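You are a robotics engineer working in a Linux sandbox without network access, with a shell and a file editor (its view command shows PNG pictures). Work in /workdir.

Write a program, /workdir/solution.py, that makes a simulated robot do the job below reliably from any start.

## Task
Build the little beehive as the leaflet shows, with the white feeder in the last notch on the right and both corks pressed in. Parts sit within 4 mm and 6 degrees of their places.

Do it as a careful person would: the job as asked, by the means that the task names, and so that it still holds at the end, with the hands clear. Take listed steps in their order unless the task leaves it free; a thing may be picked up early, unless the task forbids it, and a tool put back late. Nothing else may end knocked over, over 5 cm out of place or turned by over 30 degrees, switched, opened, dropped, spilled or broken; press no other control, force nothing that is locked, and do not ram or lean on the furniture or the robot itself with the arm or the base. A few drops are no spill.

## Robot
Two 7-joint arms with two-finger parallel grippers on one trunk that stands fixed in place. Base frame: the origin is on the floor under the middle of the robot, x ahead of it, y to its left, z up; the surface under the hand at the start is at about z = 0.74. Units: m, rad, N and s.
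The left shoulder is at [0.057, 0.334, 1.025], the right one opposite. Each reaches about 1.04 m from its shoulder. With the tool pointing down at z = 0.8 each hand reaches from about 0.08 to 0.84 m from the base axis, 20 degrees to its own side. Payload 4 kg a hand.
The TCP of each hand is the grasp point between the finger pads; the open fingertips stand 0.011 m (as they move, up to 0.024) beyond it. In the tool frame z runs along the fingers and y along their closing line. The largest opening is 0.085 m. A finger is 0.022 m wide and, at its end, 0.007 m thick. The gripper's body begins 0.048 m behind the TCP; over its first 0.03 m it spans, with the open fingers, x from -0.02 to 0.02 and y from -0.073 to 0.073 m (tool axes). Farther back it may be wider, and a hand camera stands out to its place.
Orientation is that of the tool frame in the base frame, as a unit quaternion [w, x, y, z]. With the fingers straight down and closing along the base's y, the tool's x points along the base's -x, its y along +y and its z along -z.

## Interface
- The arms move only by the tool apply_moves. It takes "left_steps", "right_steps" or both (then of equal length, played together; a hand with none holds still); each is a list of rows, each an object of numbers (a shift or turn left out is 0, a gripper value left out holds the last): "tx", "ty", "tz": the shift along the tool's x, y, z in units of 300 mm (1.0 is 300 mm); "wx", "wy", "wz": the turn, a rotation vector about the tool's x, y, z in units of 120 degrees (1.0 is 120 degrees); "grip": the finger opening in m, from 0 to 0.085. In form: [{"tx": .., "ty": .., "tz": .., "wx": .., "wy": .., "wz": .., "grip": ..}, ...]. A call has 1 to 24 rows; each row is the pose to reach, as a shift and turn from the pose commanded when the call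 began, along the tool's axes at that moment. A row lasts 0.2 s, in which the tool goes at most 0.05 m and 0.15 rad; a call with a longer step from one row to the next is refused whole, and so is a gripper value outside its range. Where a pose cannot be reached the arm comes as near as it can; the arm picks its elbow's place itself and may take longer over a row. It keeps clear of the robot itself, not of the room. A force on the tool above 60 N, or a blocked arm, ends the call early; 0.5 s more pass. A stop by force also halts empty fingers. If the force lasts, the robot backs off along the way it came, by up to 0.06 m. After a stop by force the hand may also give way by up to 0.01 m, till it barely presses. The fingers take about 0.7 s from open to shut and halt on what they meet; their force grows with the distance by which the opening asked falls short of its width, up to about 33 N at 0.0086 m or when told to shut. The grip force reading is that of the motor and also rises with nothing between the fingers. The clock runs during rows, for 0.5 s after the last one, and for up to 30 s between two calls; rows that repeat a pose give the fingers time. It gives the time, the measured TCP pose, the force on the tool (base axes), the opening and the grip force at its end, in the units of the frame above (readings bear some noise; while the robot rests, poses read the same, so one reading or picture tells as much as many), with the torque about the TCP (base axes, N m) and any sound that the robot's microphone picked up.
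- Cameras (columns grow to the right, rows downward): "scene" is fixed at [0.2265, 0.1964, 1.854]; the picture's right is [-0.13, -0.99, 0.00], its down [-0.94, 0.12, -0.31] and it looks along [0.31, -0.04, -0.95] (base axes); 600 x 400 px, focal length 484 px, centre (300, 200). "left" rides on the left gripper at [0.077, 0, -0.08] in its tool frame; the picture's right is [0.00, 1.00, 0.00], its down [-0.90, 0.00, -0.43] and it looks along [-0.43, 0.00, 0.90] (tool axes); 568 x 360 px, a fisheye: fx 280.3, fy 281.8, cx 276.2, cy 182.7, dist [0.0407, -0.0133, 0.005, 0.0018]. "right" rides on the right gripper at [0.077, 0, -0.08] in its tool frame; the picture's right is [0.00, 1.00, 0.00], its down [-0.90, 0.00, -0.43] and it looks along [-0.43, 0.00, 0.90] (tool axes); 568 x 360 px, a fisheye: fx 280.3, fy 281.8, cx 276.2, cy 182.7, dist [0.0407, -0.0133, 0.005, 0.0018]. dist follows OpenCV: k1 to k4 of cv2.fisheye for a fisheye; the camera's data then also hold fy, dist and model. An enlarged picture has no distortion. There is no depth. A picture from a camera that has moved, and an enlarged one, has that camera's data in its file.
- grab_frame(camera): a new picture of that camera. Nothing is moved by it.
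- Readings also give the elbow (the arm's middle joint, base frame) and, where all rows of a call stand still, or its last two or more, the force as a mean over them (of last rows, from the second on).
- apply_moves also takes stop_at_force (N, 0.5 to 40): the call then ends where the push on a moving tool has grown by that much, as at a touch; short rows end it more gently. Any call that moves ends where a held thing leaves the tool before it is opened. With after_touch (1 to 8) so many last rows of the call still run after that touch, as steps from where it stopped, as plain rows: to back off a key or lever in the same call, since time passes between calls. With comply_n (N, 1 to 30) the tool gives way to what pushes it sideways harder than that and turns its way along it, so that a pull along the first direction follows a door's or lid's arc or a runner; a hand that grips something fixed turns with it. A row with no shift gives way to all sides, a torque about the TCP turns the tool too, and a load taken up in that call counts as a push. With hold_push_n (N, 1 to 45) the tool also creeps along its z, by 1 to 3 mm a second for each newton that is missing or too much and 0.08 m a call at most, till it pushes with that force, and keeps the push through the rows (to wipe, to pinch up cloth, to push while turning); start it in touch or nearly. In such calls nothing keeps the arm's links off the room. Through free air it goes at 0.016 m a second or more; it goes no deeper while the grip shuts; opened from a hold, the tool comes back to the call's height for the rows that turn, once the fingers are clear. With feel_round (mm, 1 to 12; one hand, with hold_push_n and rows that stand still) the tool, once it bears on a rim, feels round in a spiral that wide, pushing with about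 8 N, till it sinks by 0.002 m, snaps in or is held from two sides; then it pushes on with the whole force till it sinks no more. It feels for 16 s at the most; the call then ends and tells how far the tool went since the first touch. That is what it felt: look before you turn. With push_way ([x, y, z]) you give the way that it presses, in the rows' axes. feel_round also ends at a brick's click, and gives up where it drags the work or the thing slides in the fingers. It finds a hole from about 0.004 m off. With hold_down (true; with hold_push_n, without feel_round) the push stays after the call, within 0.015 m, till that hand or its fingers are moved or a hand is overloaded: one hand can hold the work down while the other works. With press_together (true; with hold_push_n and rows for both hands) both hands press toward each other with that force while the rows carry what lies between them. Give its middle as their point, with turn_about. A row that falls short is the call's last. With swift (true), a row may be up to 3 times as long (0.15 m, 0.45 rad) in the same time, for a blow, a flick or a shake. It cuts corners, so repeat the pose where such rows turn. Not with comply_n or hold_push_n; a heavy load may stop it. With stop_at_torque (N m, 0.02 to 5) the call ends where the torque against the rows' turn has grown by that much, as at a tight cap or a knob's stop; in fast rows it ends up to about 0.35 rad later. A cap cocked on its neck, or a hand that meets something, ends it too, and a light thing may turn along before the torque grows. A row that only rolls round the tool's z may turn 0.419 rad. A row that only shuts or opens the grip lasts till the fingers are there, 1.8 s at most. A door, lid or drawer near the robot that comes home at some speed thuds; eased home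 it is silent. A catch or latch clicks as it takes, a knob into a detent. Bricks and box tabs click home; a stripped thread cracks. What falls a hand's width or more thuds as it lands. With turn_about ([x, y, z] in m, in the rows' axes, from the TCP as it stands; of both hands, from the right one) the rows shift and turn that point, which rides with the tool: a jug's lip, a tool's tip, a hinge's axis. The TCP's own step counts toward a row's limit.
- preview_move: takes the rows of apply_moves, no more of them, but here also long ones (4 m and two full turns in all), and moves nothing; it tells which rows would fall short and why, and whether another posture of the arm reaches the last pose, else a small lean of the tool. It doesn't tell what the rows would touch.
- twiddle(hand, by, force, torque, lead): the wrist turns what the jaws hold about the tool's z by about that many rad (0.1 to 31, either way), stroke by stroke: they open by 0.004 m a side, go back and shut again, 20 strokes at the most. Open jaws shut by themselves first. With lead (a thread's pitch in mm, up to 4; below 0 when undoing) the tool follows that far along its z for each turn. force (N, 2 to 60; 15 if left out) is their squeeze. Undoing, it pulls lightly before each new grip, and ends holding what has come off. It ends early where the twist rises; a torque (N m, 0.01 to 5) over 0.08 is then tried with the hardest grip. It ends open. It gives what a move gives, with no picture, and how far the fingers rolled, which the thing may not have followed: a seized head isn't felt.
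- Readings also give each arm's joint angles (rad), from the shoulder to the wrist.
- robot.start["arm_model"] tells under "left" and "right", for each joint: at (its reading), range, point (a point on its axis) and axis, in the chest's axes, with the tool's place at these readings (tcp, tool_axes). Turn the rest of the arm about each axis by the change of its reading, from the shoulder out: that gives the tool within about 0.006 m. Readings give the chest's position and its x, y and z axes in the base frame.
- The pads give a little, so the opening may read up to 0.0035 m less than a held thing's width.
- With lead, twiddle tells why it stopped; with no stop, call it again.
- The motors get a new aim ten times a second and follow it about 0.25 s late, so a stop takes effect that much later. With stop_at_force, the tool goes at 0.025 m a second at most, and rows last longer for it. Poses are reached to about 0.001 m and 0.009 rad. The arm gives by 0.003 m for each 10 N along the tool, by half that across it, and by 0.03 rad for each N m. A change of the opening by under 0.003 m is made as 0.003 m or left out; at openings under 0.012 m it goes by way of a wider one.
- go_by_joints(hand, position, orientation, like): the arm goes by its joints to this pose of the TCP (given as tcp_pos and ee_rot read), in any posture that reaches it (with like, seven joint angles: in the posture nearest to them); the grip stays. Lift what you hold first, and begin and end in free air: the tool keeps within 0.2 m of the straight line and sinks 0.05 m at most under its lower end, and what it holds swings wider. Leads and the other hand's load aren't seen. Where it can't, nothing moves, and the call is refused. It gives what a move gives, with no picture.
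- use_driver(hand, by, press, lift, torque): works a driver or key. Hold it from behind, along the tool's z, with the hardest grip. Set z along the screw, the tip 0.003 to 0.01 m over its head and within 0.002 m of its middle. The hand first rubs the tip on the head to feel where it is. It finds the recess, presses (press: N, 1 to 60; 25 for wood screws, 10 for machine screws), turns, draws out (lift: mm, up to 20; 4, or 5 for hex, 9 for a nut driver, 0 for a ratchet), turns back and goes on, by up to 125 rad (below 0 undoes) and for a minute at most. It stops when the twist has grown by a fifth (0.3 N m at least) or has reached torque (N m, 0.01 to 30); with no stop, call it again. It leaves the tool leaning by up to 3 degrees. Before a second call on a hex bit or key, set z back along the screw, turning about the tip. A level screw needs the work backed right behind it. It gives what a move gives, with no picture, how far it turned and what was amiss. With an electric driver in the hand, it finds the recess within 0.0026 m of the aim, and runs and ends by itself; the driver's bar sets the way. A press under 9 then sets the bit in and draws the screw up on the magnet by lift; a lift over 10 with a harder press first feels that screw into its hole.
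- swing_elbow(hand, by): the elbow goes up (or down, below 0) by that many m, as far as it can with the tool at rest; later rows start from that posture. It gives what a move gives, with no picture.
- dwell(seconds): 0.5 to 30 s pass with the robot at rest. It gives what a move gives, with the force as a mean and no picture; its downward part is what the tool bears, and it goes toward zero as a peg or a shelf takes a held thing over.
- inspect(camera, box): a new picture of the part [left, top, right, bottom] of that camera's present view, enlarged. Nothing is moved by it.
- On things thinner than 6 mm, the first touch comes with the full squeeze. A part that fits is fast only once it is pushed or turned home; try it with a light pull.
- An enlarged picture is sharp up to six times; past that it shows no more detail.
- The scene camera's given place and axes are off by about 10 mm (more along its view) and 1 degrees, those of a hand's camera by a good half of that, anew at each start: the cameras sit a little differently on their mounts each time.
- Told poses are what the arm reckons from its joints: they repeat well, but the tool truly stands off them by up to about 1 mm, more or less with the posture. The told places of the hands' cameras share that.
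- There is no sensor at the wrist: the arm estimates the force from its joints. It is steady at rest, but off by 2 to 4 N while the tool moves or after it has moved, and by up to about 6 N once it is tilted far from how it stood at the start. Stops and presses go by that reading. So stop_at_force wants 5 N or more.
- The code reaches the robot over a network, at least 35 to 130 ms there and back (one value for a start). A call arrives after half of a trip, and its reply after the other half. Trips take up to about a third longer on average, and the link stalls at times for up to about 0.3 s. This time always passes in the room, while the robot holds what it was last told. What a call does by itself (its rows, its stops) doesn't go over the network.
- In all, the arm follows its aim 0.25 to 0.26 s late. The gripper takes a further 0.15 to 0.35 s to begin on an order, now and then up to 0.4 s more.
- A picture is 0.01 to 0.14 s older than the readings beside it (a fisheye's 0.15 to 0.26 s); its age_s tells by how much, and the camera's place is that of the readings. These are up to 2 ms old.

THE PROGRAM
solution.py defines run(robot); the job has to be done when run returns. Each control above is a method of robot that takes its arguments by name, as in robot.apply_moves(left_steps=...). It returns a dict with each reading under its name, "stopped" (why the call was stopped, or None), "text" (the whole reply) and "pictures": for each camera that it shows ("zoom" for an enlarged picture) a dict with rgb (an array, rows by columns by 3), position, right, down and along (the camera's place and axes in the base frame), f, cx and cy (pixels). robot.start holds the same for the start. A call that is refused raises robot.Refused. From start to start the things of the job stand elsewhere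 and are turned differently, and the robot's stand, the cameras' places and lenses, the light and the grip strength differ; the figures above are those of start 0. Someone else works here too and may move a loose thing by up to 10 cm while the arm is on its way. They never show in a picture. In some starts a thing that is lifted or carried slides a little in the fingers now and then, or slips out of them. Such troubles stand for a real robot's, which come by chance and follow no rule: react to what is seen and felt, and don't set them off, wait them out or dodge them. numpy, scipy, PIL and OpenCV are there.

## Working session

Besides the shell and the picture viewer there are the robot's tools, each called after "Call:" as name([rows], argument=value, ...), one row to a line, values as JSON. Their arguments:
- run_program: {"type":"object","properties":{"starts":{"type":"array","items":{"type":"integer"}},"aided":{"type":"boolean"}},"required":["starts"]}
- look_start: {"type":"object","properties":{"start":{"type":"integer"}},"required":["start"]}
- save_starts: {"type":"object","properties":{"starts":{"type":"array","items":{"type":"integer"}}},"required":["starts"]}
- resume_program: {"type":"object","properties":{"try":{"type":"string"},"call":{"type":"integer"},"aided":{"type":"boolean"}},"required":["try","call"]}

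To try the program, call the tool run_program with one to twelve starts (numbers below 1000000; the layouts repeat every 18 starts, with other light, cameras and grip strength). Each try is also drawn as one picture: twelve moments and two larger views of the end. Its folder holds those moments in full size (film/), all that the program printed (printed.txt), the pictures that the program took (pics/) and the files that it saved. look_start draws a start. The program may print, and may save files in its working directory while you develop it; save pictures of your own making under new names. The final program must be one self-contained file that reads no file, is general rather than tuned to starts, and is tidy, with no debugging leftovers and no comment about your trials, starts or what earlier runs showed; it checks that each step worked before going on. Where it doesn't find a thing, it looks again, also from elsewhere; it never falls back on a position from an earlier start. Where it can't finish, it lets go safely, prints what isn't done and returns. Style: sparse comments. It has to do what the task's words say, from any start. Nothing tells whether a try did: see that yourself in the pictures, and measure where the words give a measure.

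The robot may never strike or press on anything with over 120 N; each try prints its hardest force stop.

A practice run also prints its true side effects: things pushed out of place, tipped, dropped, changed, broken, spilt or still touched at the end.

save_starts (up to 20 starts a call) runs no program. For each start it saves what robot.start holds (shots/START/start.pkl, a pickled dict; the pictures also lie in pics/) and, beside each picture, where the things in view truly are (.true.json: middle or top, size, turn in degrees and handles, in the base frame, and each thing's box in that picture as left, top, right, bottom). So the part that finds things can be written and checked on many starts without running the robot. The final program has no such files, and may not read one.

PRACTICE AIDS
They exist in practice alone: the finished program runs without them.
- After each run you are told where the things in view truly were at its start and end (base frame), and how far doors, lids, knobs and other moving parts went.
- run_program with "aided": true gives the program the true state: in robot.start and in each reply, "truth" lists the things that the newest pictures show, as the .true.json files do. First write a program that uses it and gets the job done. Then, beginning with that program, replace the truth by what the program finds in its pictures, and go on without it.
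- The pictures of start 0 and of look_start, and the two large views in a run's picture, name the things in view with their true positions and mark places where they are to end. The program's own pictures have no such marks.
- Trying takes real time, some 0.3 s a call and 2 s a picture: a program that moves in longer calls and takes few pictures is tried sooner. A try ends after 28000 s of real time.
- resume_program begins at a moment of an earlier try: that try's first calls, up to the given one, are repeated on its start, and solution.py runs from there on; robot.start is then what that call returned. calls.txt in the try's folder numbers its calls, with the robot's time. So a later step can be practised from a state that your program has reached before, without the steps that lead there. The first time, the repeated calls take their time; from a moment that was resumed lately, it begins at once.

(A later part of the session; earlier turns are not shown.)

Call:
run_program(starts=[19,21,22,24,27,29,30,31], aided=true)

```text
start 19: the program ran to its end; ended at 1111 s after 558 calls; force stops 0; side effects: none; picture: runs/023_start19/film.png
truly, at the start (base frame, m): hive floor middle [0.552, 0.1, 0.753], turned -90.0 degrees; floor screen middle [0.384, 0.123, 0.748], turned -79.0 degrees; corner post middle [0.584, 0.543, 0.807], turned -177.0 degrees; corner post middle [0.469, 0.27, 0.807], turned -31.0 degrees; corner post middle [0.555, 0.477, 0.755], turned -74.0 degrees; corner post middle [0.439, 0.601, 0.755], turned 91.0 degrees; hive front middle [0.364, 0.377, 0.796], turned -92.0 degrees; hive back middle [0.517, 0.369, 0.796], turned -91.0 degrees; hive side middle [0.417, 0.375, 0.796], turned -92.0 degrees; hive side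 middle [0.467, 0.374, 0.796], turned -92.0 degrees; entrance gate middle [0.727, 0.162, 0.743], turned 175.0 degrees; comb frame middle [0.41, -0.092, 0.804], turned -85.0 degrees; comb frame middle [0.414, -0.132, 0.804], turned -85.0 degrees; comb frame middle [0.417, -0.171, 0.804], turned -85.0 degrees; comb frame middle [0.421, -0.211, 0.804], turned -85.0 degrees; comb frame middle [0.424, -0.251, 0.804], turned -85.0 degrees
truly, at the end (base frame, m): hive floor middle [0.552, 0.1, 0.753], turned -90.0 degrees; floor screen middle [0.57, 0.1, 0.768], turned -90.0 degrees; corner post middle [0.638, 0.197, 0.819], turned -180.0 degrees; corner post middle [0.502, 0.197, 0.819], turned -90.0 degrees; corner post middle [0.502, 0.003, 0.819], turned 0.0 degrees; corner post middle [0.638, 0.003, 0.819], turned 90.0 degrees; hive front middle [0.433, 0.22, 0.756], turned -94.0 degrees; hive back middle [0.642, 0.099, 0.816], turned -90.0 degrees; hive side middle [0.571, 0.2, 0.816], turned 180.0 degrees; hive side middle [0.406, 0.028, 0.757], turned 79.0 degrees; entrance gate middle [0.665, 0.45, 0.779], turned 177.0 degrees; comb frame middle [0.41, -0.092, 0.804], turned -85.0 degrees; comb frame middle [0.414, -0.132, 0.804], turned -85.0 degrees; comb frame middle [0.417, -0.171, 0.804], turned -85.0 degrees; comb frame middle [0.421, -0.211, 0.804], turned -85.0 degrees; comb frame middle [0.424, -0.251, 0.804], turned -85.0 degrees
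Stopped: no way was found to take the front. Not done: 1 x front, 1 x gate, 5 x frame, 1 x feeder, 1 x roof, 2 x cork, pressing the corks.

start 21: the program ran to its end; ended at 1782 s after 908 calls; force stops 0; side effects: mh cork2 on the floor; picture: runs/023_start21/film.png
truly, at the start (base frame, m): hive floor middle [0.558, -0.031, 0.753], turned -88.0 degrees; floor screen middle [0.379, 0.011, 0.748], turned -97.0 degrees; corner post middle [0.697, 0.438, 0.807], turned 93.0 degrees; corner post middle [0.542, 0.452, 0.807], turned 42.0 degrees; corner post middle [0.511, 0.396, 0.807], turned 88.0 degrees; corner post middle [0.449, 0.155, 0.807], turned -15.0 degrees; hive front middle [0.393, 0.287, 0.796], turned -96.0 degrees; hive back middle [0.546, 0.271, 0.796], turned -96.0 degrees; hive side middle [0.446, 0.282, 0.796], turned -96.0 degrees; hive side middle [0.496, 0.277, 0.796], turned -96.0 degrees; entrance gate middle [0.344, 0.25, 0.743], turned -1.0 degrees; comb frame middle [0.397, -0.233, 0.804], turned -86.0 degrees; comb frame middle [0.4, -0.272, 0.804], turned -86.0 degrees; comb frame middle [0.403, -0.312, 0.804], turned -86.0 degrees; comb frame middle [0.406, -0.352, 0.804], turned -86.0 degrees; comb frame middle [0.409, -0.392, 0.804], turned -86.0 degrees
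truly, at the end (base frame, m): hive floor middle [0.558, -0.031, 0.753], turned -88.0 degrees; floor screen middle [0.576, -0.03, 0.768], turned -88.0 degrees; corner post middle [0.511, -0.129, 0.819], turned 2.0 degrees; corner post middle [0.505, 0.065, 0.819], turned -88.0 degrees; corner post middle [0.641, 0.069, 0.819], turned -178.0 degrees; corner post middle [0.647, -0.125, 0.819], turned 92.0 degrees; hive front middle [0.501, -0.032, 0.816], turned -88.0 degrees; hive back middle [0.647, -0.028, 0.816], turned -88.0 degrees; hive side middle [0.58, -0.13, 0.816], turned -178.0 degrees; hive side middle [0.574, 0.07, 0.816], turned -178.0 degrees; entrance gate middle [0.489, -0.033, 0.8], turned -88.0 degrees; comb frame middle [0.576, -0.015, 0.834], turned -88.0 degrees; comb frame middle [0.577, -0.044, 0.834], turned -88.0 degrees; comb frame middle [0.574, 0.041, 0.834], turned -88.0 degrees; comb frame middle [0.578, -0.072, 0.834], turned -88.0 degrees; comb frame middle [0.575, 0.013, 0.834], turned -88.0 degrees
Stopped: no way was found to take the cork. Not done: 1 x cork, pressing the corks.

start 22: the program ran to its end; ended at 2857 s after 1720 calls; force stops 0; side effects: none; picture: runs/023_start22/film.png
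truly, at the start (base frame, m): hive floor middle [0.669, 0.018, 0.753], turned -85.0 degrees; floor screen middle [0.471, 0.056, 0.748], turned -179.0 degrees; corner post middle [0.903, 0.347, 0.755], turned 39.0 degrees; corner post middle [0.532, 0.458, 0.807], turned -168.0 degrees; corner post middle [0.596, 0.203, 0.807], turned 106.0 degrees; corner post middle [0.676, 0.575, 0.807], turned 15.0 degrees; hive front middle [0.451, 0.349, 0.796], turned -91.0 degrees; hive back middle [0.605, 0.347, 0.796], turned -91.0 degrees; hive side middle [0.505, 0.349, 0.796], turned -91.0 degrees; hive side middle [0.555, 0.348, 0.796], turned -91.0 degrees; entrance gate middle [0.413, 0.191, 0.743], turned 49.0 degrees; comb frame middle [0.446, -0.128, 0.804], turned -88.0 degrees; comb frame middle [0.448, -0.168, 0.804], turned -88.0 degrees; comb frame middle [0.449, -0.208, 0.804], turned -88.0 degrees; comb frame middle [0.45, -0.248, 0.804], turned -88.0 degrees; comb frame middle [0.451, -0.288, 0.804], turned -88.0 degrees
truly, at the end (base frame, m): hive floor middle [0.67, 0.018, 0.753], turned -85.0 degrees; floor screen middle [0.688, 0.02, 0.768], turned -85.0 degrees; corner post middle [0.765, -0.072, 0.819], turned 95.0 degrees; corner post middle [0.611, 0.11, 0.819], turned -85.0 degrees; corner post middle [0.748, 0.122, 0.819], turned -175.0 degrees; corner post middle [0.628, -0.083, 0.819], turned 5.0 degrees; hive front middle [0.613, 0.012, 0.816], turned -85.0 degrees; hive back middle [0.76, 0.025, 0.816], turned -85.0 degrees; hive side middle [0.68, 0.119, 0.816], turned -175.0 degrees; hive side middle [0.696, -0.081, 0.816], turned -175.0 degrees; entrance gate middle [0.601, 0.012, 0.8], turned -85.0 degrees; comb frame middle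 [0.682, 0.088, 0.835], turned -85.0 degrees; comb frame middle [0.685, 0.06, 0.835], turned -86.0 degrees; comb frame middle [0.676, 0.011, 0.839], turned -85.0 degrees; comb frame middle [0.692, -0.023, 0.835], turned -85.0 degrees; comb frame middle [0.451, -0.288, 0.804], turned -88.0 degrees
Stopped: too many tries with the roof. Not done: 1 x roof, 2 x cork, pressing the corks.

start 24: the program ran to its end; ended at 3994 s after 2050 calls; force stops 0; side effects: none; picture: runs/023_start24/film.png
truly, at the start (base frame, m): hive floor middle [0.493, 0.01, 0.753], turned -91.0 degrees; floor screen middle [0.315, -0.016, 0.748], turned -92.0 degrees; corner post middle [0.552, 0.319, 0.77], turned -75.0 degrees; corner post middle [0.431, 0.423, 0.807], turned 91.0 degrees; corner post middle [0.53, 0.466, 0.807], turned -49.0 degrees; corner post middle [0.652, -0.04, 0.807], turned -120.0 degrees; hive front middle [0.317, 0.303, 0.796], turned -101.0 degrees; hive back middle [0.467, 0.273, 0.796], turned -101.0 degrees; hive side middle [0.369, 0.292, 0.796], turned -101.0 degrees; hive side middle [0.418, 0.283, 0.796], turned -101.0 degrees; entrance gate middle [0.536, 0.269, 0.743], turned -133.0 degrees; comb frame middle [0.362, -0.223, 0.804], turned -92.0 degrees; comb frame middle [0.361, -0.263, 0.804], turned -92.0 degrees; comb frame middle [0.359, -0.303, 0.804], turned -92.0 degrees; comb frame middle [0.357, -0.343, 0.804], turned -92.0 degrees; comb frame middle [0.355, -0.383, 0.804], turned -92.0 degrees
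truly, at the end (base frame, m): hive floor middle [0.493, 0.01, 0.753], turned -91.0 degrees; floor screen middle [0.51, 0.01, 0.768], turned -91.0 degrees; corner post middle [0.581, 0.105, 0.819], turned 179.0 degrees; corner post middle [0.441, -0.085, 0.819], turned 0.0 degrees; corner post middle [0.577, -0.088, 0.819], turned 88.0 degrees; corner post middle [0.445, 0.109, 0.819], turned -91.0 degrees; hive front middle [0.437, 0.012, 0.816], turned -91.0 degrees; hive back middle [0.582, 0.009, 0.816], turned -91.0 degrees; hive side middle [0.514, 0.11, 0.816], turned 179.0 degrees; hive side middle [0.509, -0.09, 0.816], turned 179.0 degrees; entrance gate middle [0.424, 0.013, 0.8], turned -91.0 degrees; comb frame middle [0.513, 0.081, 0.834], turned -91.0 degrees; comb frame middle [0.512, 0.052, 0.834], turned -91.0 degrees; comb frame middle [0.511, 0.025, 0.834], turned -91.0 degrees; frame feeder middle [0.441, 0.113, 0.907], turned 115.0 degrees; hive roof middle [0.511, 0.01, 0.89], turned -91.0 degrees
Stopped: no way was found to take the cork. Not done: 2 x cork, pressing the corks.

start 27: the program ran to its end; ended at 2472 s after 1171 calls; force stops 0; side effects: none; picture: runs/023_start27/film.png
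truly, at the start (base frame, m): hive floor middle [0.499, 0.079, 0.753], turned -91.0 degrees; floor screen middle [0.322, 0.126, 0.748], turned -108.0 degrees; corner post middle [0.477, 0.519, 0.807], turned 112.0 degrees; corner post middle [0.645, 0.264, 0.807], turned 89.0 degrees; corner post middle [0.365, 0.496, 0.807], turned -89.0 degrees; corner post middle [0.672, 0.399, 0.807], turned -140.0 degrees; hive front middle [0.345, 0.374, 0.796], turned -91.0 degrees; hive back middle [0.498, 0.37, 0.796], turned -91.0 degrees; hive side middle [0.398, 0.372, 0.796], turned -91.0 degrees; hive side middle [0.448, 0.371, 0.796], turned -91.0 degrees; entrance gate middle [0.669, 0.104, 0.743], turned -40.0 degrees; comb frame middle [0.357, -0.131, 0.804], turned -89.0 degrees; comb frame middle [0.358, -0.171, 0.804], turned -89.0 degrees; comb frame middle [0.358, -0.211, 0.804], turned -89.0 degrees; comb frame middle [0.359, -0.251, 0.804], turned -89.0 degrees; comb frame middle [0.359, -0.291, 0.804], turned -89.0 degrees
truly, at the end (base frame, m): hive floor middle [0.499, 0.079, 0.753], turned -91.0 degrees; floor screen middle [0.517, 0.078, 0.768], turned -91.0 degrees; corner post middle [0.447, -0.017, 0.819], turned -1.0 degrees; corner post middle [0.583, -0.02, 0.819], turned 89.0 degrees; corner post middle [0.451, 0.177, 0.819], turned -90.0 degrees; corner post middle [0.587, 0.174, 0.819], turned 179.0 degrees; hive front middle [0.443, 0.08, 0.816], turned -91.0 degrees; hive back middle [0.588, 0.078, 0.816], turned -91.0 degrees; hive side middle [0.519, 0.178, 0.816], turned 179.0 degrees; hive side middle [0.516, -0.022, 0.816], turned 179.0 degrees; entrance gate middle [0.431, 0.08, 0.8], turned -91.0 degrees; comb frame middle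 [0.519, 0.149, 0.834], turned -91.0 degrees; comb frame middle [0.518, 0.121, 0.834], turned -91.0 degrees; comb frame middle [0.517, 0.093, 0.834], turned -91.0 degrees; comb frame middle [0.517, 0.065, 0.834], turned -91.0 degrees; comb frame middle [0.516, 0.037, 0.834], turned 89.0 degrees
Stopped: a cork was not found. Not done: 1 x cork, pressing the corks.

start 29: the program ran to its end; ended at 2480 s after 1301 calls; force stops 0; side effects: none; picture: runs/023_start29/film.png
truly, at the start (base frame, m): hive floor middle [0.523, 0.077, 0.753], turned -98.0 degrees; floor screen middle [0.311, 0.123, 0.748], turned -84.0 degrees; corner post middle [0.651, 0.464, 0.807], turned 134.0 degrees; corner post middle [0.417, 0.522, 0.807], turned -72.0 degrees; corner post middle [0.5, 0.56, 0.807], turned 152.0 degrees; corner post middle [0.432, 0.284, 0.807], turned -27.0 degrees; hive front middle [0.321, 0.405, 0.796], turned -87.0 degrees; hive back middle [0.474, 0.413, 0.796], turned -87.0 degrees; hive side middle [0.374, 0.408, 0.796], turned -87.0 degrees; hive side middle [0.424, 0.41, 0.796], turned -87.0 degrees; entrance gate middle [0.759, 0.19, 0.743], turned 148.0 degrees; comb frame middle [0.373, -0.15, 0.804], turned -88.0 degrees; comb frame middle [0.374, -0.19, 0.804], turned -88.0 degrees; comb frame middle [0.375, -0.23, 0.804], turned -88.0 degrees; comb frame middle [0.376, -0.27, 0.804], turned -88.0 degrees; comb frame middle [0.378, -0.31, 0.804], turned -88.0 degrees
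truly, at the end (base frame, m): 
Stopped: too many tries with the roof. Not done: 1 x roof, 2 x cork, pressing the corks.

start 30: the program ran to its end; ended at 2690 s after 1313 calls; force stops 0; side effects: none; picture: runs/023_start30/film.png
truly, at the start (base frame, m): hive floor middle [0.513, -0.075, 0.753], turned -96.0 degrees; floor screen middle [0.313, 0.039, 0.748], turned -97.0 degrees; corner post middle [0.617, 0.459, 0.807], turned 109.0 degrees; corner post middle [0.653, 0.277, 0.807], turned 39.0 degrees; corner post middle [0.392, 0.325, 0.807], turned 52.0 degrees; corner post middle [0.487, 0.362, 0.807], turned -78.0 degrees; hive front middle [0.325, 0.217, 0.796], turned -94.0 degrees; hive back middle [0.478, 0.207, 0.796], turned -94.0 degrees; hive side middle [0.378, 0.213, 0.796], turned -94.0 degrees; hive side middle [0.428, 0.21, 0.796], turned -94.0 degrees; entrance gate middle [0.52, 0.182, 0.763], turned 73.0 degrees; comb frame middle [0.361, -0.294, 0.804], turned -86.0 degrees; comb frame middle [0.364, -0.334, 0.804], turned -86.0 degrees; comb frame middle [0.366, -0.374, 0.804], turned -86.0 degrees; comb frame middle [0.369, -0.414, 0.804], turned -86.0 degrees; comb frame middle [0.372, -0.454, 0.804], turned -86.0 degrees
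truly, at the end (base frame, m): hive floor middle [0.513, -0.075, 0.753], turned -96.0 degrees; floor screen middle [0.531, -0.077, 0.768], turned -96.0 degrees; corner post middle [0.609, 0.013, 0.819], turned 174.0 degrees; corner post middle [0.454, -0.166, 0.819], turned -6.0 degrees; corner post middle [0.589, -0.18, 0.819], turned 86.0 degrees; corner post middle [0.473, 0.027, 0.819], turned -96.0 degrees; hive front middle [0.458, -0.069, 0.816], turned -96.0 degrees; hive back middle [0.602, -0.083, 0.816], turned -96.0 degrees; hive side middle [0.521, -0.176, 0.816], turned 174.0 degrees; hive side middle [0.542, 0.023, 0.816], turned 175.0 degrees; entrance gate middle [0.445, -0.068, 0.8], turned -96.0 degrees; comb frame middle [0.533, -0.062, 0.834], turned -96.0 degrees; comb frame middle [0.53, -0.09, 0.834], turned -96.0 degrees; comb frame middle [0.536, -0.034, 0.834], turned -96.0 degrees; comb frame middle [0.539, -0.007, 0.834], turned -96.0 degrees; comb frame middle [0.5, -0.266, 0.75], turned -178.0 degrees
Stopped: no way was found to take the cork. Not done: 2 x cork, pressing the corks.

start 31: the program ran to its end; ended at 1763 s after 893 calls; force stops 0; side effects: none; picture: runs/023_start31/film.png
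truly, at the start (base frame, m): hive floor middle [0.492, 0.013, 0.753], turned 90.0 degrees; floor screen middle [0.293, 0.031, 0.748], turned -142.0 degrees; corner post middle [0.592, 0.365, 0.807], turned 83.0 degrees; corner post middle [0.601, 0.504, 0.807], turned -17.0 degrees; corner post middle [0.38, 0.503, 0.807], turned 75.0 degrees; corner post middle [0.221, 0.367, 0.807], turned -134.0 degrees; hive front middle [0.309, 0.311, 0.796], turned -91.0 degrees; hive back middle [0.463, 0.308, 0.796], turned -91.0 degrees; hive side middle [0.363, 0.31, 0.796], turned -91.0 degrees; hive side middle [0.413, 0.309, 0.796], turned -91.0 degrees; entrance gate middle [0.643, 0.121, 0.743], turned 132.0 degrees; comb frame middle [0.307, -0.189, 0.804], turned -82.0 degrees; comb frame middle [0.312, -0.229, 0.804], turned -82.0 degrees; comb frame middle [0.318, -0.269, 0.804], turned -82.0 degrees; comb frame middle [0.324, -0.308, 0.804], turned -82.0 degrees; comb frame middle [0.329, -0.348, 0.804], turned -82.0 degrees
truly, at the end (base frame, m): hive floor middle [0.492, 0.013, 0.753], turned 90.0 degrees; floor screen middle [0.474, 0.012, 0.768], turned -90.0 degrees; corner post middle [0.542, -0.084, 0.819], turned 90.0 degrees; corner post middle [0.405, 0.109, 0.819], turned -90.0 degrees; corner post middle [0.406, -0.085, 0.819], turned 0.0 degrees; corner post middle [0.542, 0.11, 0.819], turned -180.0 degrees; hive front middle [0.548, 0.013, 0.816], turned 90.0 degrees; hive back middle [0.403, 0.012, 0.816], turned -90.0 degrees; hive side middle [0.474, 0.113, 0.816], turned -180.0 degrees; hive side middle [0.474, -0.088, 0.816], turned -180.0 degrees; entrance gate middle [0.561, 0.013, 0.8], turned 90.0 degrees; comb frame middle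 [0.474, -0.058, 0.834], turned -90.0 degrees; comb frame middle [0.474, -0.03, 0.834], turned -90.0 degrees; comb frame middle [0.474, -0.002, 0.834], turned -90.0 degrees; comb frame middle [0.474, 0.027, 0.834], turned 90.0 degrees; hive roof middle [0.474, 0.013, 0.89], turned -90.0 degrees
Stopped: no way was found to take the cork. Not done: 1 x cork, pressing the corks.
```

```bash
cd /workdir && cat lg.sh && wc -l src/*.py && ls runs | tail -12
```

```text
#!/bin/bash
# lg.sh RUN : compact job list (plain good jobs are left out)
for d in runs/*$1*; do echo "== $d"; grep -E '^(JOB|SITS|TROUBLE|RETRY|FOUND|absent|recount|DRAG|SLID|CRASH|REFUSED|pressed|SOUND|   #[0-9]* pic)' $d/log.txt | awk '/ pic /{p=$3; next} /^JOB/{printf "; %s@%s", $2, p+1; for(i=3;i<=NF;i++) if($i=="to") printf ">%s", $(i+1); next} /^SITS/{if($3>2.2||$4<0.62) printf " sits(%s,q%s)", $3,$4; next} /^SLID/{gsub(/[][]/," "); printf " slid(%.0f,%.0f,%.0f°)",$3,$5,$7; next} /^RETRY/{printf " RETRY(%.0f)",$3*1000; next} /^pressed/{printf " pressed(%s,%s)",$2,$3; next} /^SOUND.*snap/{next} {printf " |%s", $0}' | sed 's/>floor//g; s/stand 0.00//'; echo; done
   102 src/a_base.py
    82 src/b2_kit.py
   169 src/b_shapes.py
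   468 src/c_fit.py
   287 src/d_find.py
    85 src/dev0.py
   229 src/e_arm.py
   157 src/f_bench.py
    62 src/f_survey.py
   258 src/g_plan.py
   489 src/h_build.py
    19 src/m0.py
    27 src/x1.py
    27 src/x2.py
    41 src/x3.py
    16 src/x4.py
    24 src/z_dev.py
    23 src/z_drop.py
  2565 total
022_start2
022_start5
022_start7
022_start8
023_start19
023_start21
023_start22
023_start24
023_start27
023_start29
023_start30
023_start31
```

```bash
cd /workdir && timeout 60 ./lg.sh 023_ | cut -c1-260 | head -150
```

```text
== runs/023_start19
 |FOUND  side 0.61 []; gate@22>strip |TROUBLE DROP 0.87 |SOUND 'thud' |TROUBLE dropped |recount []; screen@30; post@39; post@46; post@54 |TROUBLE DROP 0.25 |SOUND 'thud, thud' |TROUBLE dropped |recount []; post@62>table; post@69 |TROUBLE the post is not where 
== runs/023_start21
 |FOUND  frame 0.65 []; screen@22; post@29 slid(-1,3,-0°); post@36 slid(1,5,0°); post@43 slid(0,5,0°); post@50; side@57; side@69 |TROUBLE DROP 0.68 |SOUND 'thud' |TROUBLE dropped |recount []; side@76; back@91 slid(1,6,-0°); front@103 |recount [] |DRAG [ 0.   -
== runs/023_start22
 |FOUND  []; screen@22; post@29; post@38; post@48 sits(7.9,q0.74); post@55 slid(-1,-2,-3°) sits(8.6,q0.75); post@65; post@72>table |REFUSED [-0.229  0.742  0.     0.965  0.218  1.911  0.444]; post@79; side@90 |TROUBLE DROP 0.66 |SOUND 'thud' |TROUBLE dropped |
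== runs/023_start24
 |FOUND  []; cork@22>table |TROUBLE DROP 0.28 |TROUBLE dropped |recount []; screen@29; post@36 |TROUBLE DROP 0.65 |SOUND 'thud' |TROUBLE dropped |recount []; post@43; post@50; post@60>strip slid(3,3,0°); post@67; post@74>table; post@81 |TROUBLE no free way for
== runs/023_start27
 |FOUND  []; screen@22 |TROUBLE the fingers did not close on the screen |recount []; screen@27 |TROUBLE DROP 0.03 |SOUND 'thud' |TROUBLE dropped |recount []; screen@33; post@40; post@49; post@59; post@68; side@76; side@89; back@101; front@115; gate@130>table; 
== runs/023_start29
 |FOUND  []; screen@22 |TROUBLE DROP 0.51 |SOUND 'thud' |TROUBLE dropped |recount [] |recount [] |DRAG [-0.012 -0.022  0.   ] |recount [] |DRAG [-0.022 -0.012  0.   ] |recount [] |DRAG [-0.013  0.022  0.   ] |recount [] |DRAG [-0.013  0.022  0.   ] |recount []
== runs/023_start30
 |FOUND  gate 0.58 []; gate@22>table; screen@29 |TROUBLE DROP 0.83 |SOUND 'thud' |TROUBLE dropped |recount [] |recount [] |DRAG [-0.022  0.012  0.   ] |recount [] |DRAG [0.013 0.022 0.   ] |absent ['gate'] |recount [] |DRAG [-0.022  0.012  0.   ] |recount []; 
== runs/023_start31
 |FOUND  []; screen@22; post@29; post@36; post@43; post@51; side@60; side@72 |TROUBLE DROP 0.8 |SOUND 'thud' |TROUBLE dropped |recount []; side@79; back@91; front@104; gate@119>strip; gate@129>front; gate@131>front; frame@143; frame@153; frame@161; frame@169; 
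```

```bash
cd /workdir && timeout 60 ./lg.sh 023_ | sed "s/|SOUND 'thud[^|]*//g; s/|TROUBLE dropped //g; s/|recount \[\] *//g; s/|DRAG \[[^]]*\]/|D/g"; cat src/z_drop.py src/z_dev.py
```

```text
== runs/023_start19
 |FOUND  side 0.61 []; gate@22>strip |TROUBLE DROP 0.87 ; screen@30; post@39; post@46; post@54 |TROUBLE DROP 0.25 ; post@62>table; post@69 |TROUBLE the post is not where it was ; post@77>strip; post@79 slid(12,14,0°) slid(-2,1,2°); post@90>table slid(-1,5,0°); post@100>strip |REFUSED [0.078 0.722 0.    1.191 1.088 1.343 1.302]; post@109 |REFUSED [ 0.514  0.908  0.     0.33   0.001  1.783 -2.086]; side@119 |TROUBLE DROP 0.64 |absent ['cork'] ; side@126 |TROUBLE GIVEUP side no way was found to take the side; back@146 slid(-0,6,0°); front@158 |TROUBLE DROP 0.68 |TROUBLE GIVEUP front no way was found to take the front
== runs/023_start21
 |FOUND  frame 0.65 []; screen@22; post@29 slid(-1,3,-0°); post@36 slid(1,5,0°); post@43 slid(0,5,0°); post@50; side@57; side@69 |TROUBLE DROP 0.68 ; side@76; back@91 slid(1,6,-0°); front@103 |D ; gate@123>rack; gate@132>front; gate@133>front slid(7,9,1°) RETRY(29) slid(-12,-6,11°); frame@152; frame@163; frame@171 |TROUBLE DROP 0.57 |absent ['cork'] ; frame@178; frame@186 |TROUBLE DROP 0.87 ; frame@193; frame@202 |TROUBLE DROP 0.81 ; frame@210; feeder@220 |TROUBLE DROP 0.82 ; feeder@227; roof@237; cork@248>roof; cork@255>roof |TROUBLE DROP 0.22 |recount ['cork'] |recount ['cork'] |TROUBLE GIVEUP cork no way was found to take the cork
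== runs/023_start22
 |FOUND  []; screen@22; post@29; post@38; post@48 sits(7.9,q0.74); post@55 slid(-1,-2,-3°) sits(8.6,q0.75); post@65; post@72>table |REFUSED [-0.229  0.742  0.     0.965  0.218  1.911  0.444]; post@79; side@90 |TROUBLE DROP 0.66 ; side@97; side@110 slid(-1,5,0°); back@122; front@137; gate@149>rack |TROUBLE DROP 0.44 |absent ['cork'] ; gate@157>rack; gate@166>front; frame@179; frame@187; frame@195 |TROUBLE DROP 0.94 |TROUBLE GIVEUP frame no way was found to take the frame |TROUBLE GIVEUP frame no way was found to take the frame; frame@210; feeder@221 |TROUBLE DROP 0.54 ; feeder@228; roof@239 |TROUBLE DROP 0.37 ; roof@247 |REFUSED [ 0.277  0.926  0.     0.38  -0.51   1.704 -1.868] RETRY(4) slid(0,-0,-0°) RETRY(4) slid(0,-0,-0°) RETRY(11) slid(0,-0,-0°) RETRY(10) slid(-0,0,-0°) RETRY(11) slid(-0,0,0°) RETRY(11) slid(-0,-1,-0°) RETRY(11) slid(0,0,-0°) RETRY(7) |TROUBLE the roof does not go in |REFUSED [ 0.121  0.714  0.     0.517 -0.217  1.873  1.297] slid(-0,-0,-0°) ; roof@327 |REFUSED [ 0.282  1.027  0.     0.414 -0.51   1.589  1.323] slid(-2,2,-0°) RETRY(7) slid(1,-2,1°) RETRY(6) slid(0,0,0°) RETRY(6) slid(-0,-0,1°) RETRY(6) slid(0,-0,0°) RETRY(4) slid(0,0,0°) RETRY(6) slid(-0,0,0°) RETRY(9) slid(1,-1,-0°) RETRY(10) |TROUBLE the roof does not go in |REFUSED [ 0.114  0.821  0.     0.323 -0.253  1.833 -1.849] slid(1,-0,-0°) ; roof@415 |REFUSED [ 0.275  0.955  0.     0.319 -0.513  1.744 -1.885] RETRY(7) slid(-0,-0,-0°) RETRY(5) slid(1,0,-0°) RETRY(5) slid(-0,-1,-0°) RETRY(5) slid(-0,0,0°) RETRY(9) slid(-0,-0,0°) RETRY(10) slid(0,0,-0°) RETRY(9) slid(1,0,-0°) RETRY(9) |TROUBLE the roof does not go in |REFUSED [ 0.127  0.92   0.     0.302 -0.229  1.87   1.288] slid(-1,0,-0°) ; roof@490 |REFUSED [ 0.278  1.024  0.     0.422 -0.516  1.59   1.339] slid(-2,2,0°)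 RETRY(6) slid(0,-2,1°) RETRY(10) slid(-0,-0,-0°) RETRY(10) slid(-0,0,0°) RETRY(4) slid(0,0,0°) RETRY(10) slid(0,0,-0°) RETRY(7) slid(-0,-0,0°) slid(1,5,-0°) sits(4.9,q0.91); roof@542 |TROUBLE the hive is not where it was |absent ['junk'] ; roof@552 |TROUBLE the hive is not where it was ; roof@562 |TROUBLE the hive is not where it was ; roof@572 |TROUBLE the hive is not where it was ; roof@582 |TROUBLE the hive is not where it was ; roof@592 |TROUBLE the hive is not where it was ; roof@602 |TROUBLE the hive is not where it was ; roof@612 |TROUBLE the hive is not where it was ; roof@622 |TROUBLE the hive is not where it was |TROUBLE GIVEUP roof too many tries with the roof
== runs/023_start24
 |FOUND  []; cork@22>table |TROUBLE DROP 0.28 ; screen@29; post@36 |TROUBLE DROP 0.65 ; post@43; post@50; post@60>strip slid(3,3,0°); post@67; post@74>table; post@81 |TROUBLE no free way for the arm ; post@101 |TROUBLE no free way for the arm ; post@119 |TROUBLE no free way for the arm ; post@136 |TROUBLE no free way for the arm ; post@156 |TROUBLE no free way for the arm ; post@173>strip |TROUBLE a part slipped out ; post@181 |TROUBLE no free way for the arm |absent ['feeder'] |recount ['feeder'] |recount ['feeder'] ; post@213 |TROUBLE no free way for the arm ; post@230 |TROUBLE no free way for the arm ; post@247 |TROUBLE no free way for the arm ; post@264 |TROUBLE no free way for the arm ; post@281 |TROUBLE no free way for the arm |absent ['feeder'] |recount ['feeder'] |recount ['feeder'] ; post@311 |TROUBLE no free way for the arm ; post@328 |TROUBLE no free way for the arm ; post@345 |TROUBLE no free way for the arm ; post@364 RETRY(14) slid(-2,1,4°); side@376; side@388; back@400; front@412 slid(-2,6,0°); gate@424>strip; gate@433>front |REFUSED [1.079 0.269 0.    1.772 0.52  0.946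 1.762] slid(1,3,0°); frame@443; frame@452 |TROUBLE DROP 0.26 ; frame@458; frame@466 |TROUBLE DROP 0.83 ; frame@473; frame@481; frame@490; feeder@498 |TROUBLE DROP 0.69 |D |D |D |D |D |D |D |D |D |D |D |D |TROUBLE GIVEUP feeder too many tries with the feeder; roof@570; cork@580>roof |TROUBLE DROP 0.82 |absent ['junk'] |recount ['cork'] |recount ['cork'] |recount ['cork'] |recount ['cork'] |recount ['cork'] |recount ['cork'] |TROUBLE GIVEUP cork no way was found to take the cork
== runs/023_start27
 |FOUND  []; screen@22 |TROUBLE the fingers did not close on the screen ; screen@27 |TROUBLE DROP 0.03 ; screen@33; post@40; post@49; post@59; post@68; side@76; side@89; back@101; front@115; gate@130>table; gate@139>rack; gate@140>table |TROUBLE DROP 0.12 |D |D |D |D ; gate@173>table |D ; gate@185>table; gate@195>front |REFUSED [ 1.416  0.484  0.     1.862  1.213  1.086 -2.219] slid(-2,2,-0°); frame@208; frame@216 |TROUBLE DROP 0.04 ; frame@222; frame@230; frame@238; frame@246 |TROUBLE DROP 0.39 ; frame@253; feeder@261; roof@269; cork@282>roof |TROUBLE DROP 0.96 |recount ['cork'] |recount ['cork'] |recount ['cork'] |recount ['cork'] |recount ['cork']; cork@313>roof slid(-1,3,-0°) RETRY(6) slid(0,-0,-0°) RETRY(6) slid(0,0,0°) |recount ['cork'] |recount ['cork'] |recount ['cork'] |recount ['cork'] |TROUBLE GIVEUP cork a cork was not found
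== runs/023_start29
 |FOUND  []; screen@22 |TROUBLE DROP 0.51 |D |D |D |D |D |D |D |D |D |D |D |D |TROUBLE GIVEUP screen too many tries with the screen; post@77; post@86; post@93; post@102; side@111 |TROUBLE DROP 0.13 ; side@117 |TROUBLE GIVEUP side no way was found to take the side; back@133; front@145; gate@158>table |TROUBLE DROP 0.41 ; gate@166>strip; gate@178>front; frame@191; frame@199 |TROUBLE DROP 0.43 ; gate@206>front; frame@219; frame@228; frame@239; frame@247 |TROUBLE DROP 0.32 |TROUBLE GIVEUP frame no way was found to take the frame; feeder@259 sits(2.9,q0.78); roof@267 |TROUBLE DROP 0.98 |absent ['junk'] ; roof@275 |TROUBLE the hive is not where it was ; roof@286 |TROUBLE the hive is not where it was ; roof@297 |TROUBLE the hive is not where it was ; roof@308 |TROUBLE the hive is not where it was ; roof@319 |TROUBLE the hive is not where it was ; roof@330 |TROUBLE the hive is not where it was ; roof@341 |TROUBLE the hive is not where it was ; roof@352 |TROUBLE the hive is not where it was ; roof@363 |TROUBLE the hive is not where it was ; roof@374 |TROUBLE the hive is not where it was ; roof@385 |TROUBLE the hive is not where it was ; roof@396 |TROUBLE the hive is not where it was ; roof@407 |TROUBLE the hive is not where it was |TROUBLE GIVEUP roof too many tries with the roof
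== runs/023_start30
 |FOUND  gate 0.58 []; gate@22>table; screen@29 |TROUBLE DROP 0.83 |D |D |absent ['gate'] |D ; screen@56; post@64; post@71; post@81; post@88; side@98; side@110 |TROUBLE DROP 0.7 ; side@117; back@133; front@145; gate@160>rack; gate@162>rack |TROUBLE DROP 0.24 ; gate@169>rack; gate@181>front |TROUBLE no free way for the arm ; gate@184>front |TROUBLE no free way for the arm ; gate@188>front |REFUSED [ 1.707  0.557 -0.     1.24   0.773  1.552  2.773] |TROUBLE no free way for the arm ; gate@192>front |TROUBLE no free way for the arm ; gate@196>front |TROUBLE no free way for the arm ; gate@200>front |REFUSED [1.707 0.557 0.    1.241 0.774 1.55  2.772] |TROUBLE no free way for the arm ; gate@204>front |TROUBLE no free way for the arm ; gate@208>front; frame@221 |TROUBLE DROP 0.7 |absent ['feeder'] |recount ['feeder'] |recount ['feeder'] ; frame@241; frame@249; frame@257 |absent ['feeder'] ; frame@262; frame@273 |TROUBLE GIVEUP frame no way was found to take the frame; feeder@286 |TROUBLE DROP 0.05 ; feeder@292; roof@300 |TROUBLE DROP 0.61 |absent ['junk'] ; roof@308; cork@322>roof |TROUBLE DROP 0.15 ; cork@329>roof sits(9.2,q0.72); cork@338>roof sits(6.9,q0.74); cork@346>roof ; cork@352>roof |TROUBLE DROP 0.82 |D |recount ['cork'] |recount ['cork'] |TROUBLE GIVEUP cork no way was found to take the cork
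== runs/023_start31
 |FOUND  []; screen@22; post@29; post@36; post@43; post@51; side@60; side@72 |TROUBLE DROP 0.8 ; side@79; back@91; front@104; gate@119>strip; gate@129>front; gate@131>front; frame@143; frame@153; frame@161; frame@169; frame@179; feeder@190 |TROUBLE DROP 0.93 ; feeder@197; roof@208; cork@218>roof |TROUBLE DROP 0.26 ; cork@225>roof |D ; cork@238>roof |D ; cork@245>roof |TROUBLE DROP 0.25 |TROUBLE GIVEUP cork no way was found to take the cork
_P = {"screen": .5, "post": .2, "side": .4, "back": .12, "front": .12, "gate": .3, "frame": .35, "feeder": .5, "roof": .4, "cork": .5, "floor": 0}
_D = {"u": None, "rng": None, "last": False}
_bring, _swing, _assemble = Carry.bring, Arm.swing, assemble
def _bring2(c, place):
    rng = _D["rng"] = _D["rng"] or np.random.default_rng(int(c.bench.hive[0].T[0, 3] * 1e7))
    _D["u"] = rng.random() if rng.random() < _P[c.part.kind] and not _D["last"] else None
    try: _bring(c, place)
    finally: _D["u"] = None
    if place.host in c.bench.hive: _D["last"] = False
def _swing2(a, goal):
    if _D["u"] is None: return _swing(a, goal)
    _swing(a, a.joints + _D["u"] * (goal - a.joints)); _D["last"] = True
    note("TROUBLE DROP", round(_D["u"], 2)); a.grip(0.06); raise Slipped("dropped")
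def assemble(bench):
    while True:
        try: return _assemble(bench)
        except Trouble as t:
            kind, slots = next((k, s) for k in SLOTS for s in [tick_off(bench, k)] if s)
            note("TROUBLE GIVEUP", kind, t)
            if kind in ("post", "back", "front", "roof", "cork"): raise
            for b in sorted(bench.loose(kind), key=lambda b: b.T[2, 2])[:len(bench.loose(kind)) >= len(slots)]: b.kind = "junk"
            ghost = Body(kind, slots[0][0].aim(), Shape(block(OTHER, 2, 2, 2))); bench.things.append(ghost); bench.hive.append(ghost)
Carry.bring, Arm.swing = _bring2, _swing2
import pickle as _pk
np.set_printoptions(precision=3, suppress=True, linewidth=220, legacy="1.25")
_LOG = open("log.txt", "w"); _KEEP = open("keep.pkl", "wb"); _N = {"pic": 0, "call": 0, "t": time.time()}
def note(*a): print(*a, file=_LOG, flush=True)
def keep(*a): _pk.dump((_N["pic"] - 1, *a), _KEEP); _KEEP.flush()
def trace(arm, control, arguments, reply):
    _N["call"] += 1
    if control == "inspect":
        _N["pic"] += 1
        keep("view", arm.name, arm.pose, arm.opening, reply.get("truth"))
        note(f"   #{_N['call']} pic {_N['pic'] - 1}")
        return
    odd = [f"{k}={str(v)[:90]}" for k, v in reply.items() if "reach" in k]
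    if reply.get("heard"): note("SOUND", repr(reply["heard"]))
    rows = arguments.get(arm.name + "_steps", [{}])
    what = "jgo" if control == "go_by_joints" else f"grip {rows[0]['grip']:.3f}" if "grip" in rows[0] else "move" + "".join(f" {k[:9]}={v}" for k, v in arguments.items() if "steps" not in k and "way" not in k)
    note(f"   #{_N['call']} {reply['clock']:.0f}s/{time.time() - _N['t']:.0f} {arm.name[0]} {what}", (arm.pose[:3, 3] * 1000).round(1), "F", arm.force, "o", arm.opening,
         *(["q", arm.joints.round(2)] if what == "jgo" else []), *(["STOP", reply["stopped"][:60]] if reply["stopped"] else []), *odd)
def shown(A, B): return ((A[:3, 3] - B[:3, 3]) * 1000).round(1), np.degrees(rotvec(A @ inv(B))).round(1)
_run = run
def run(robot):
    try: _run(robot)
    except Exception:
        import traceback; note("CRASH", traceback.format_exc()); raise
```

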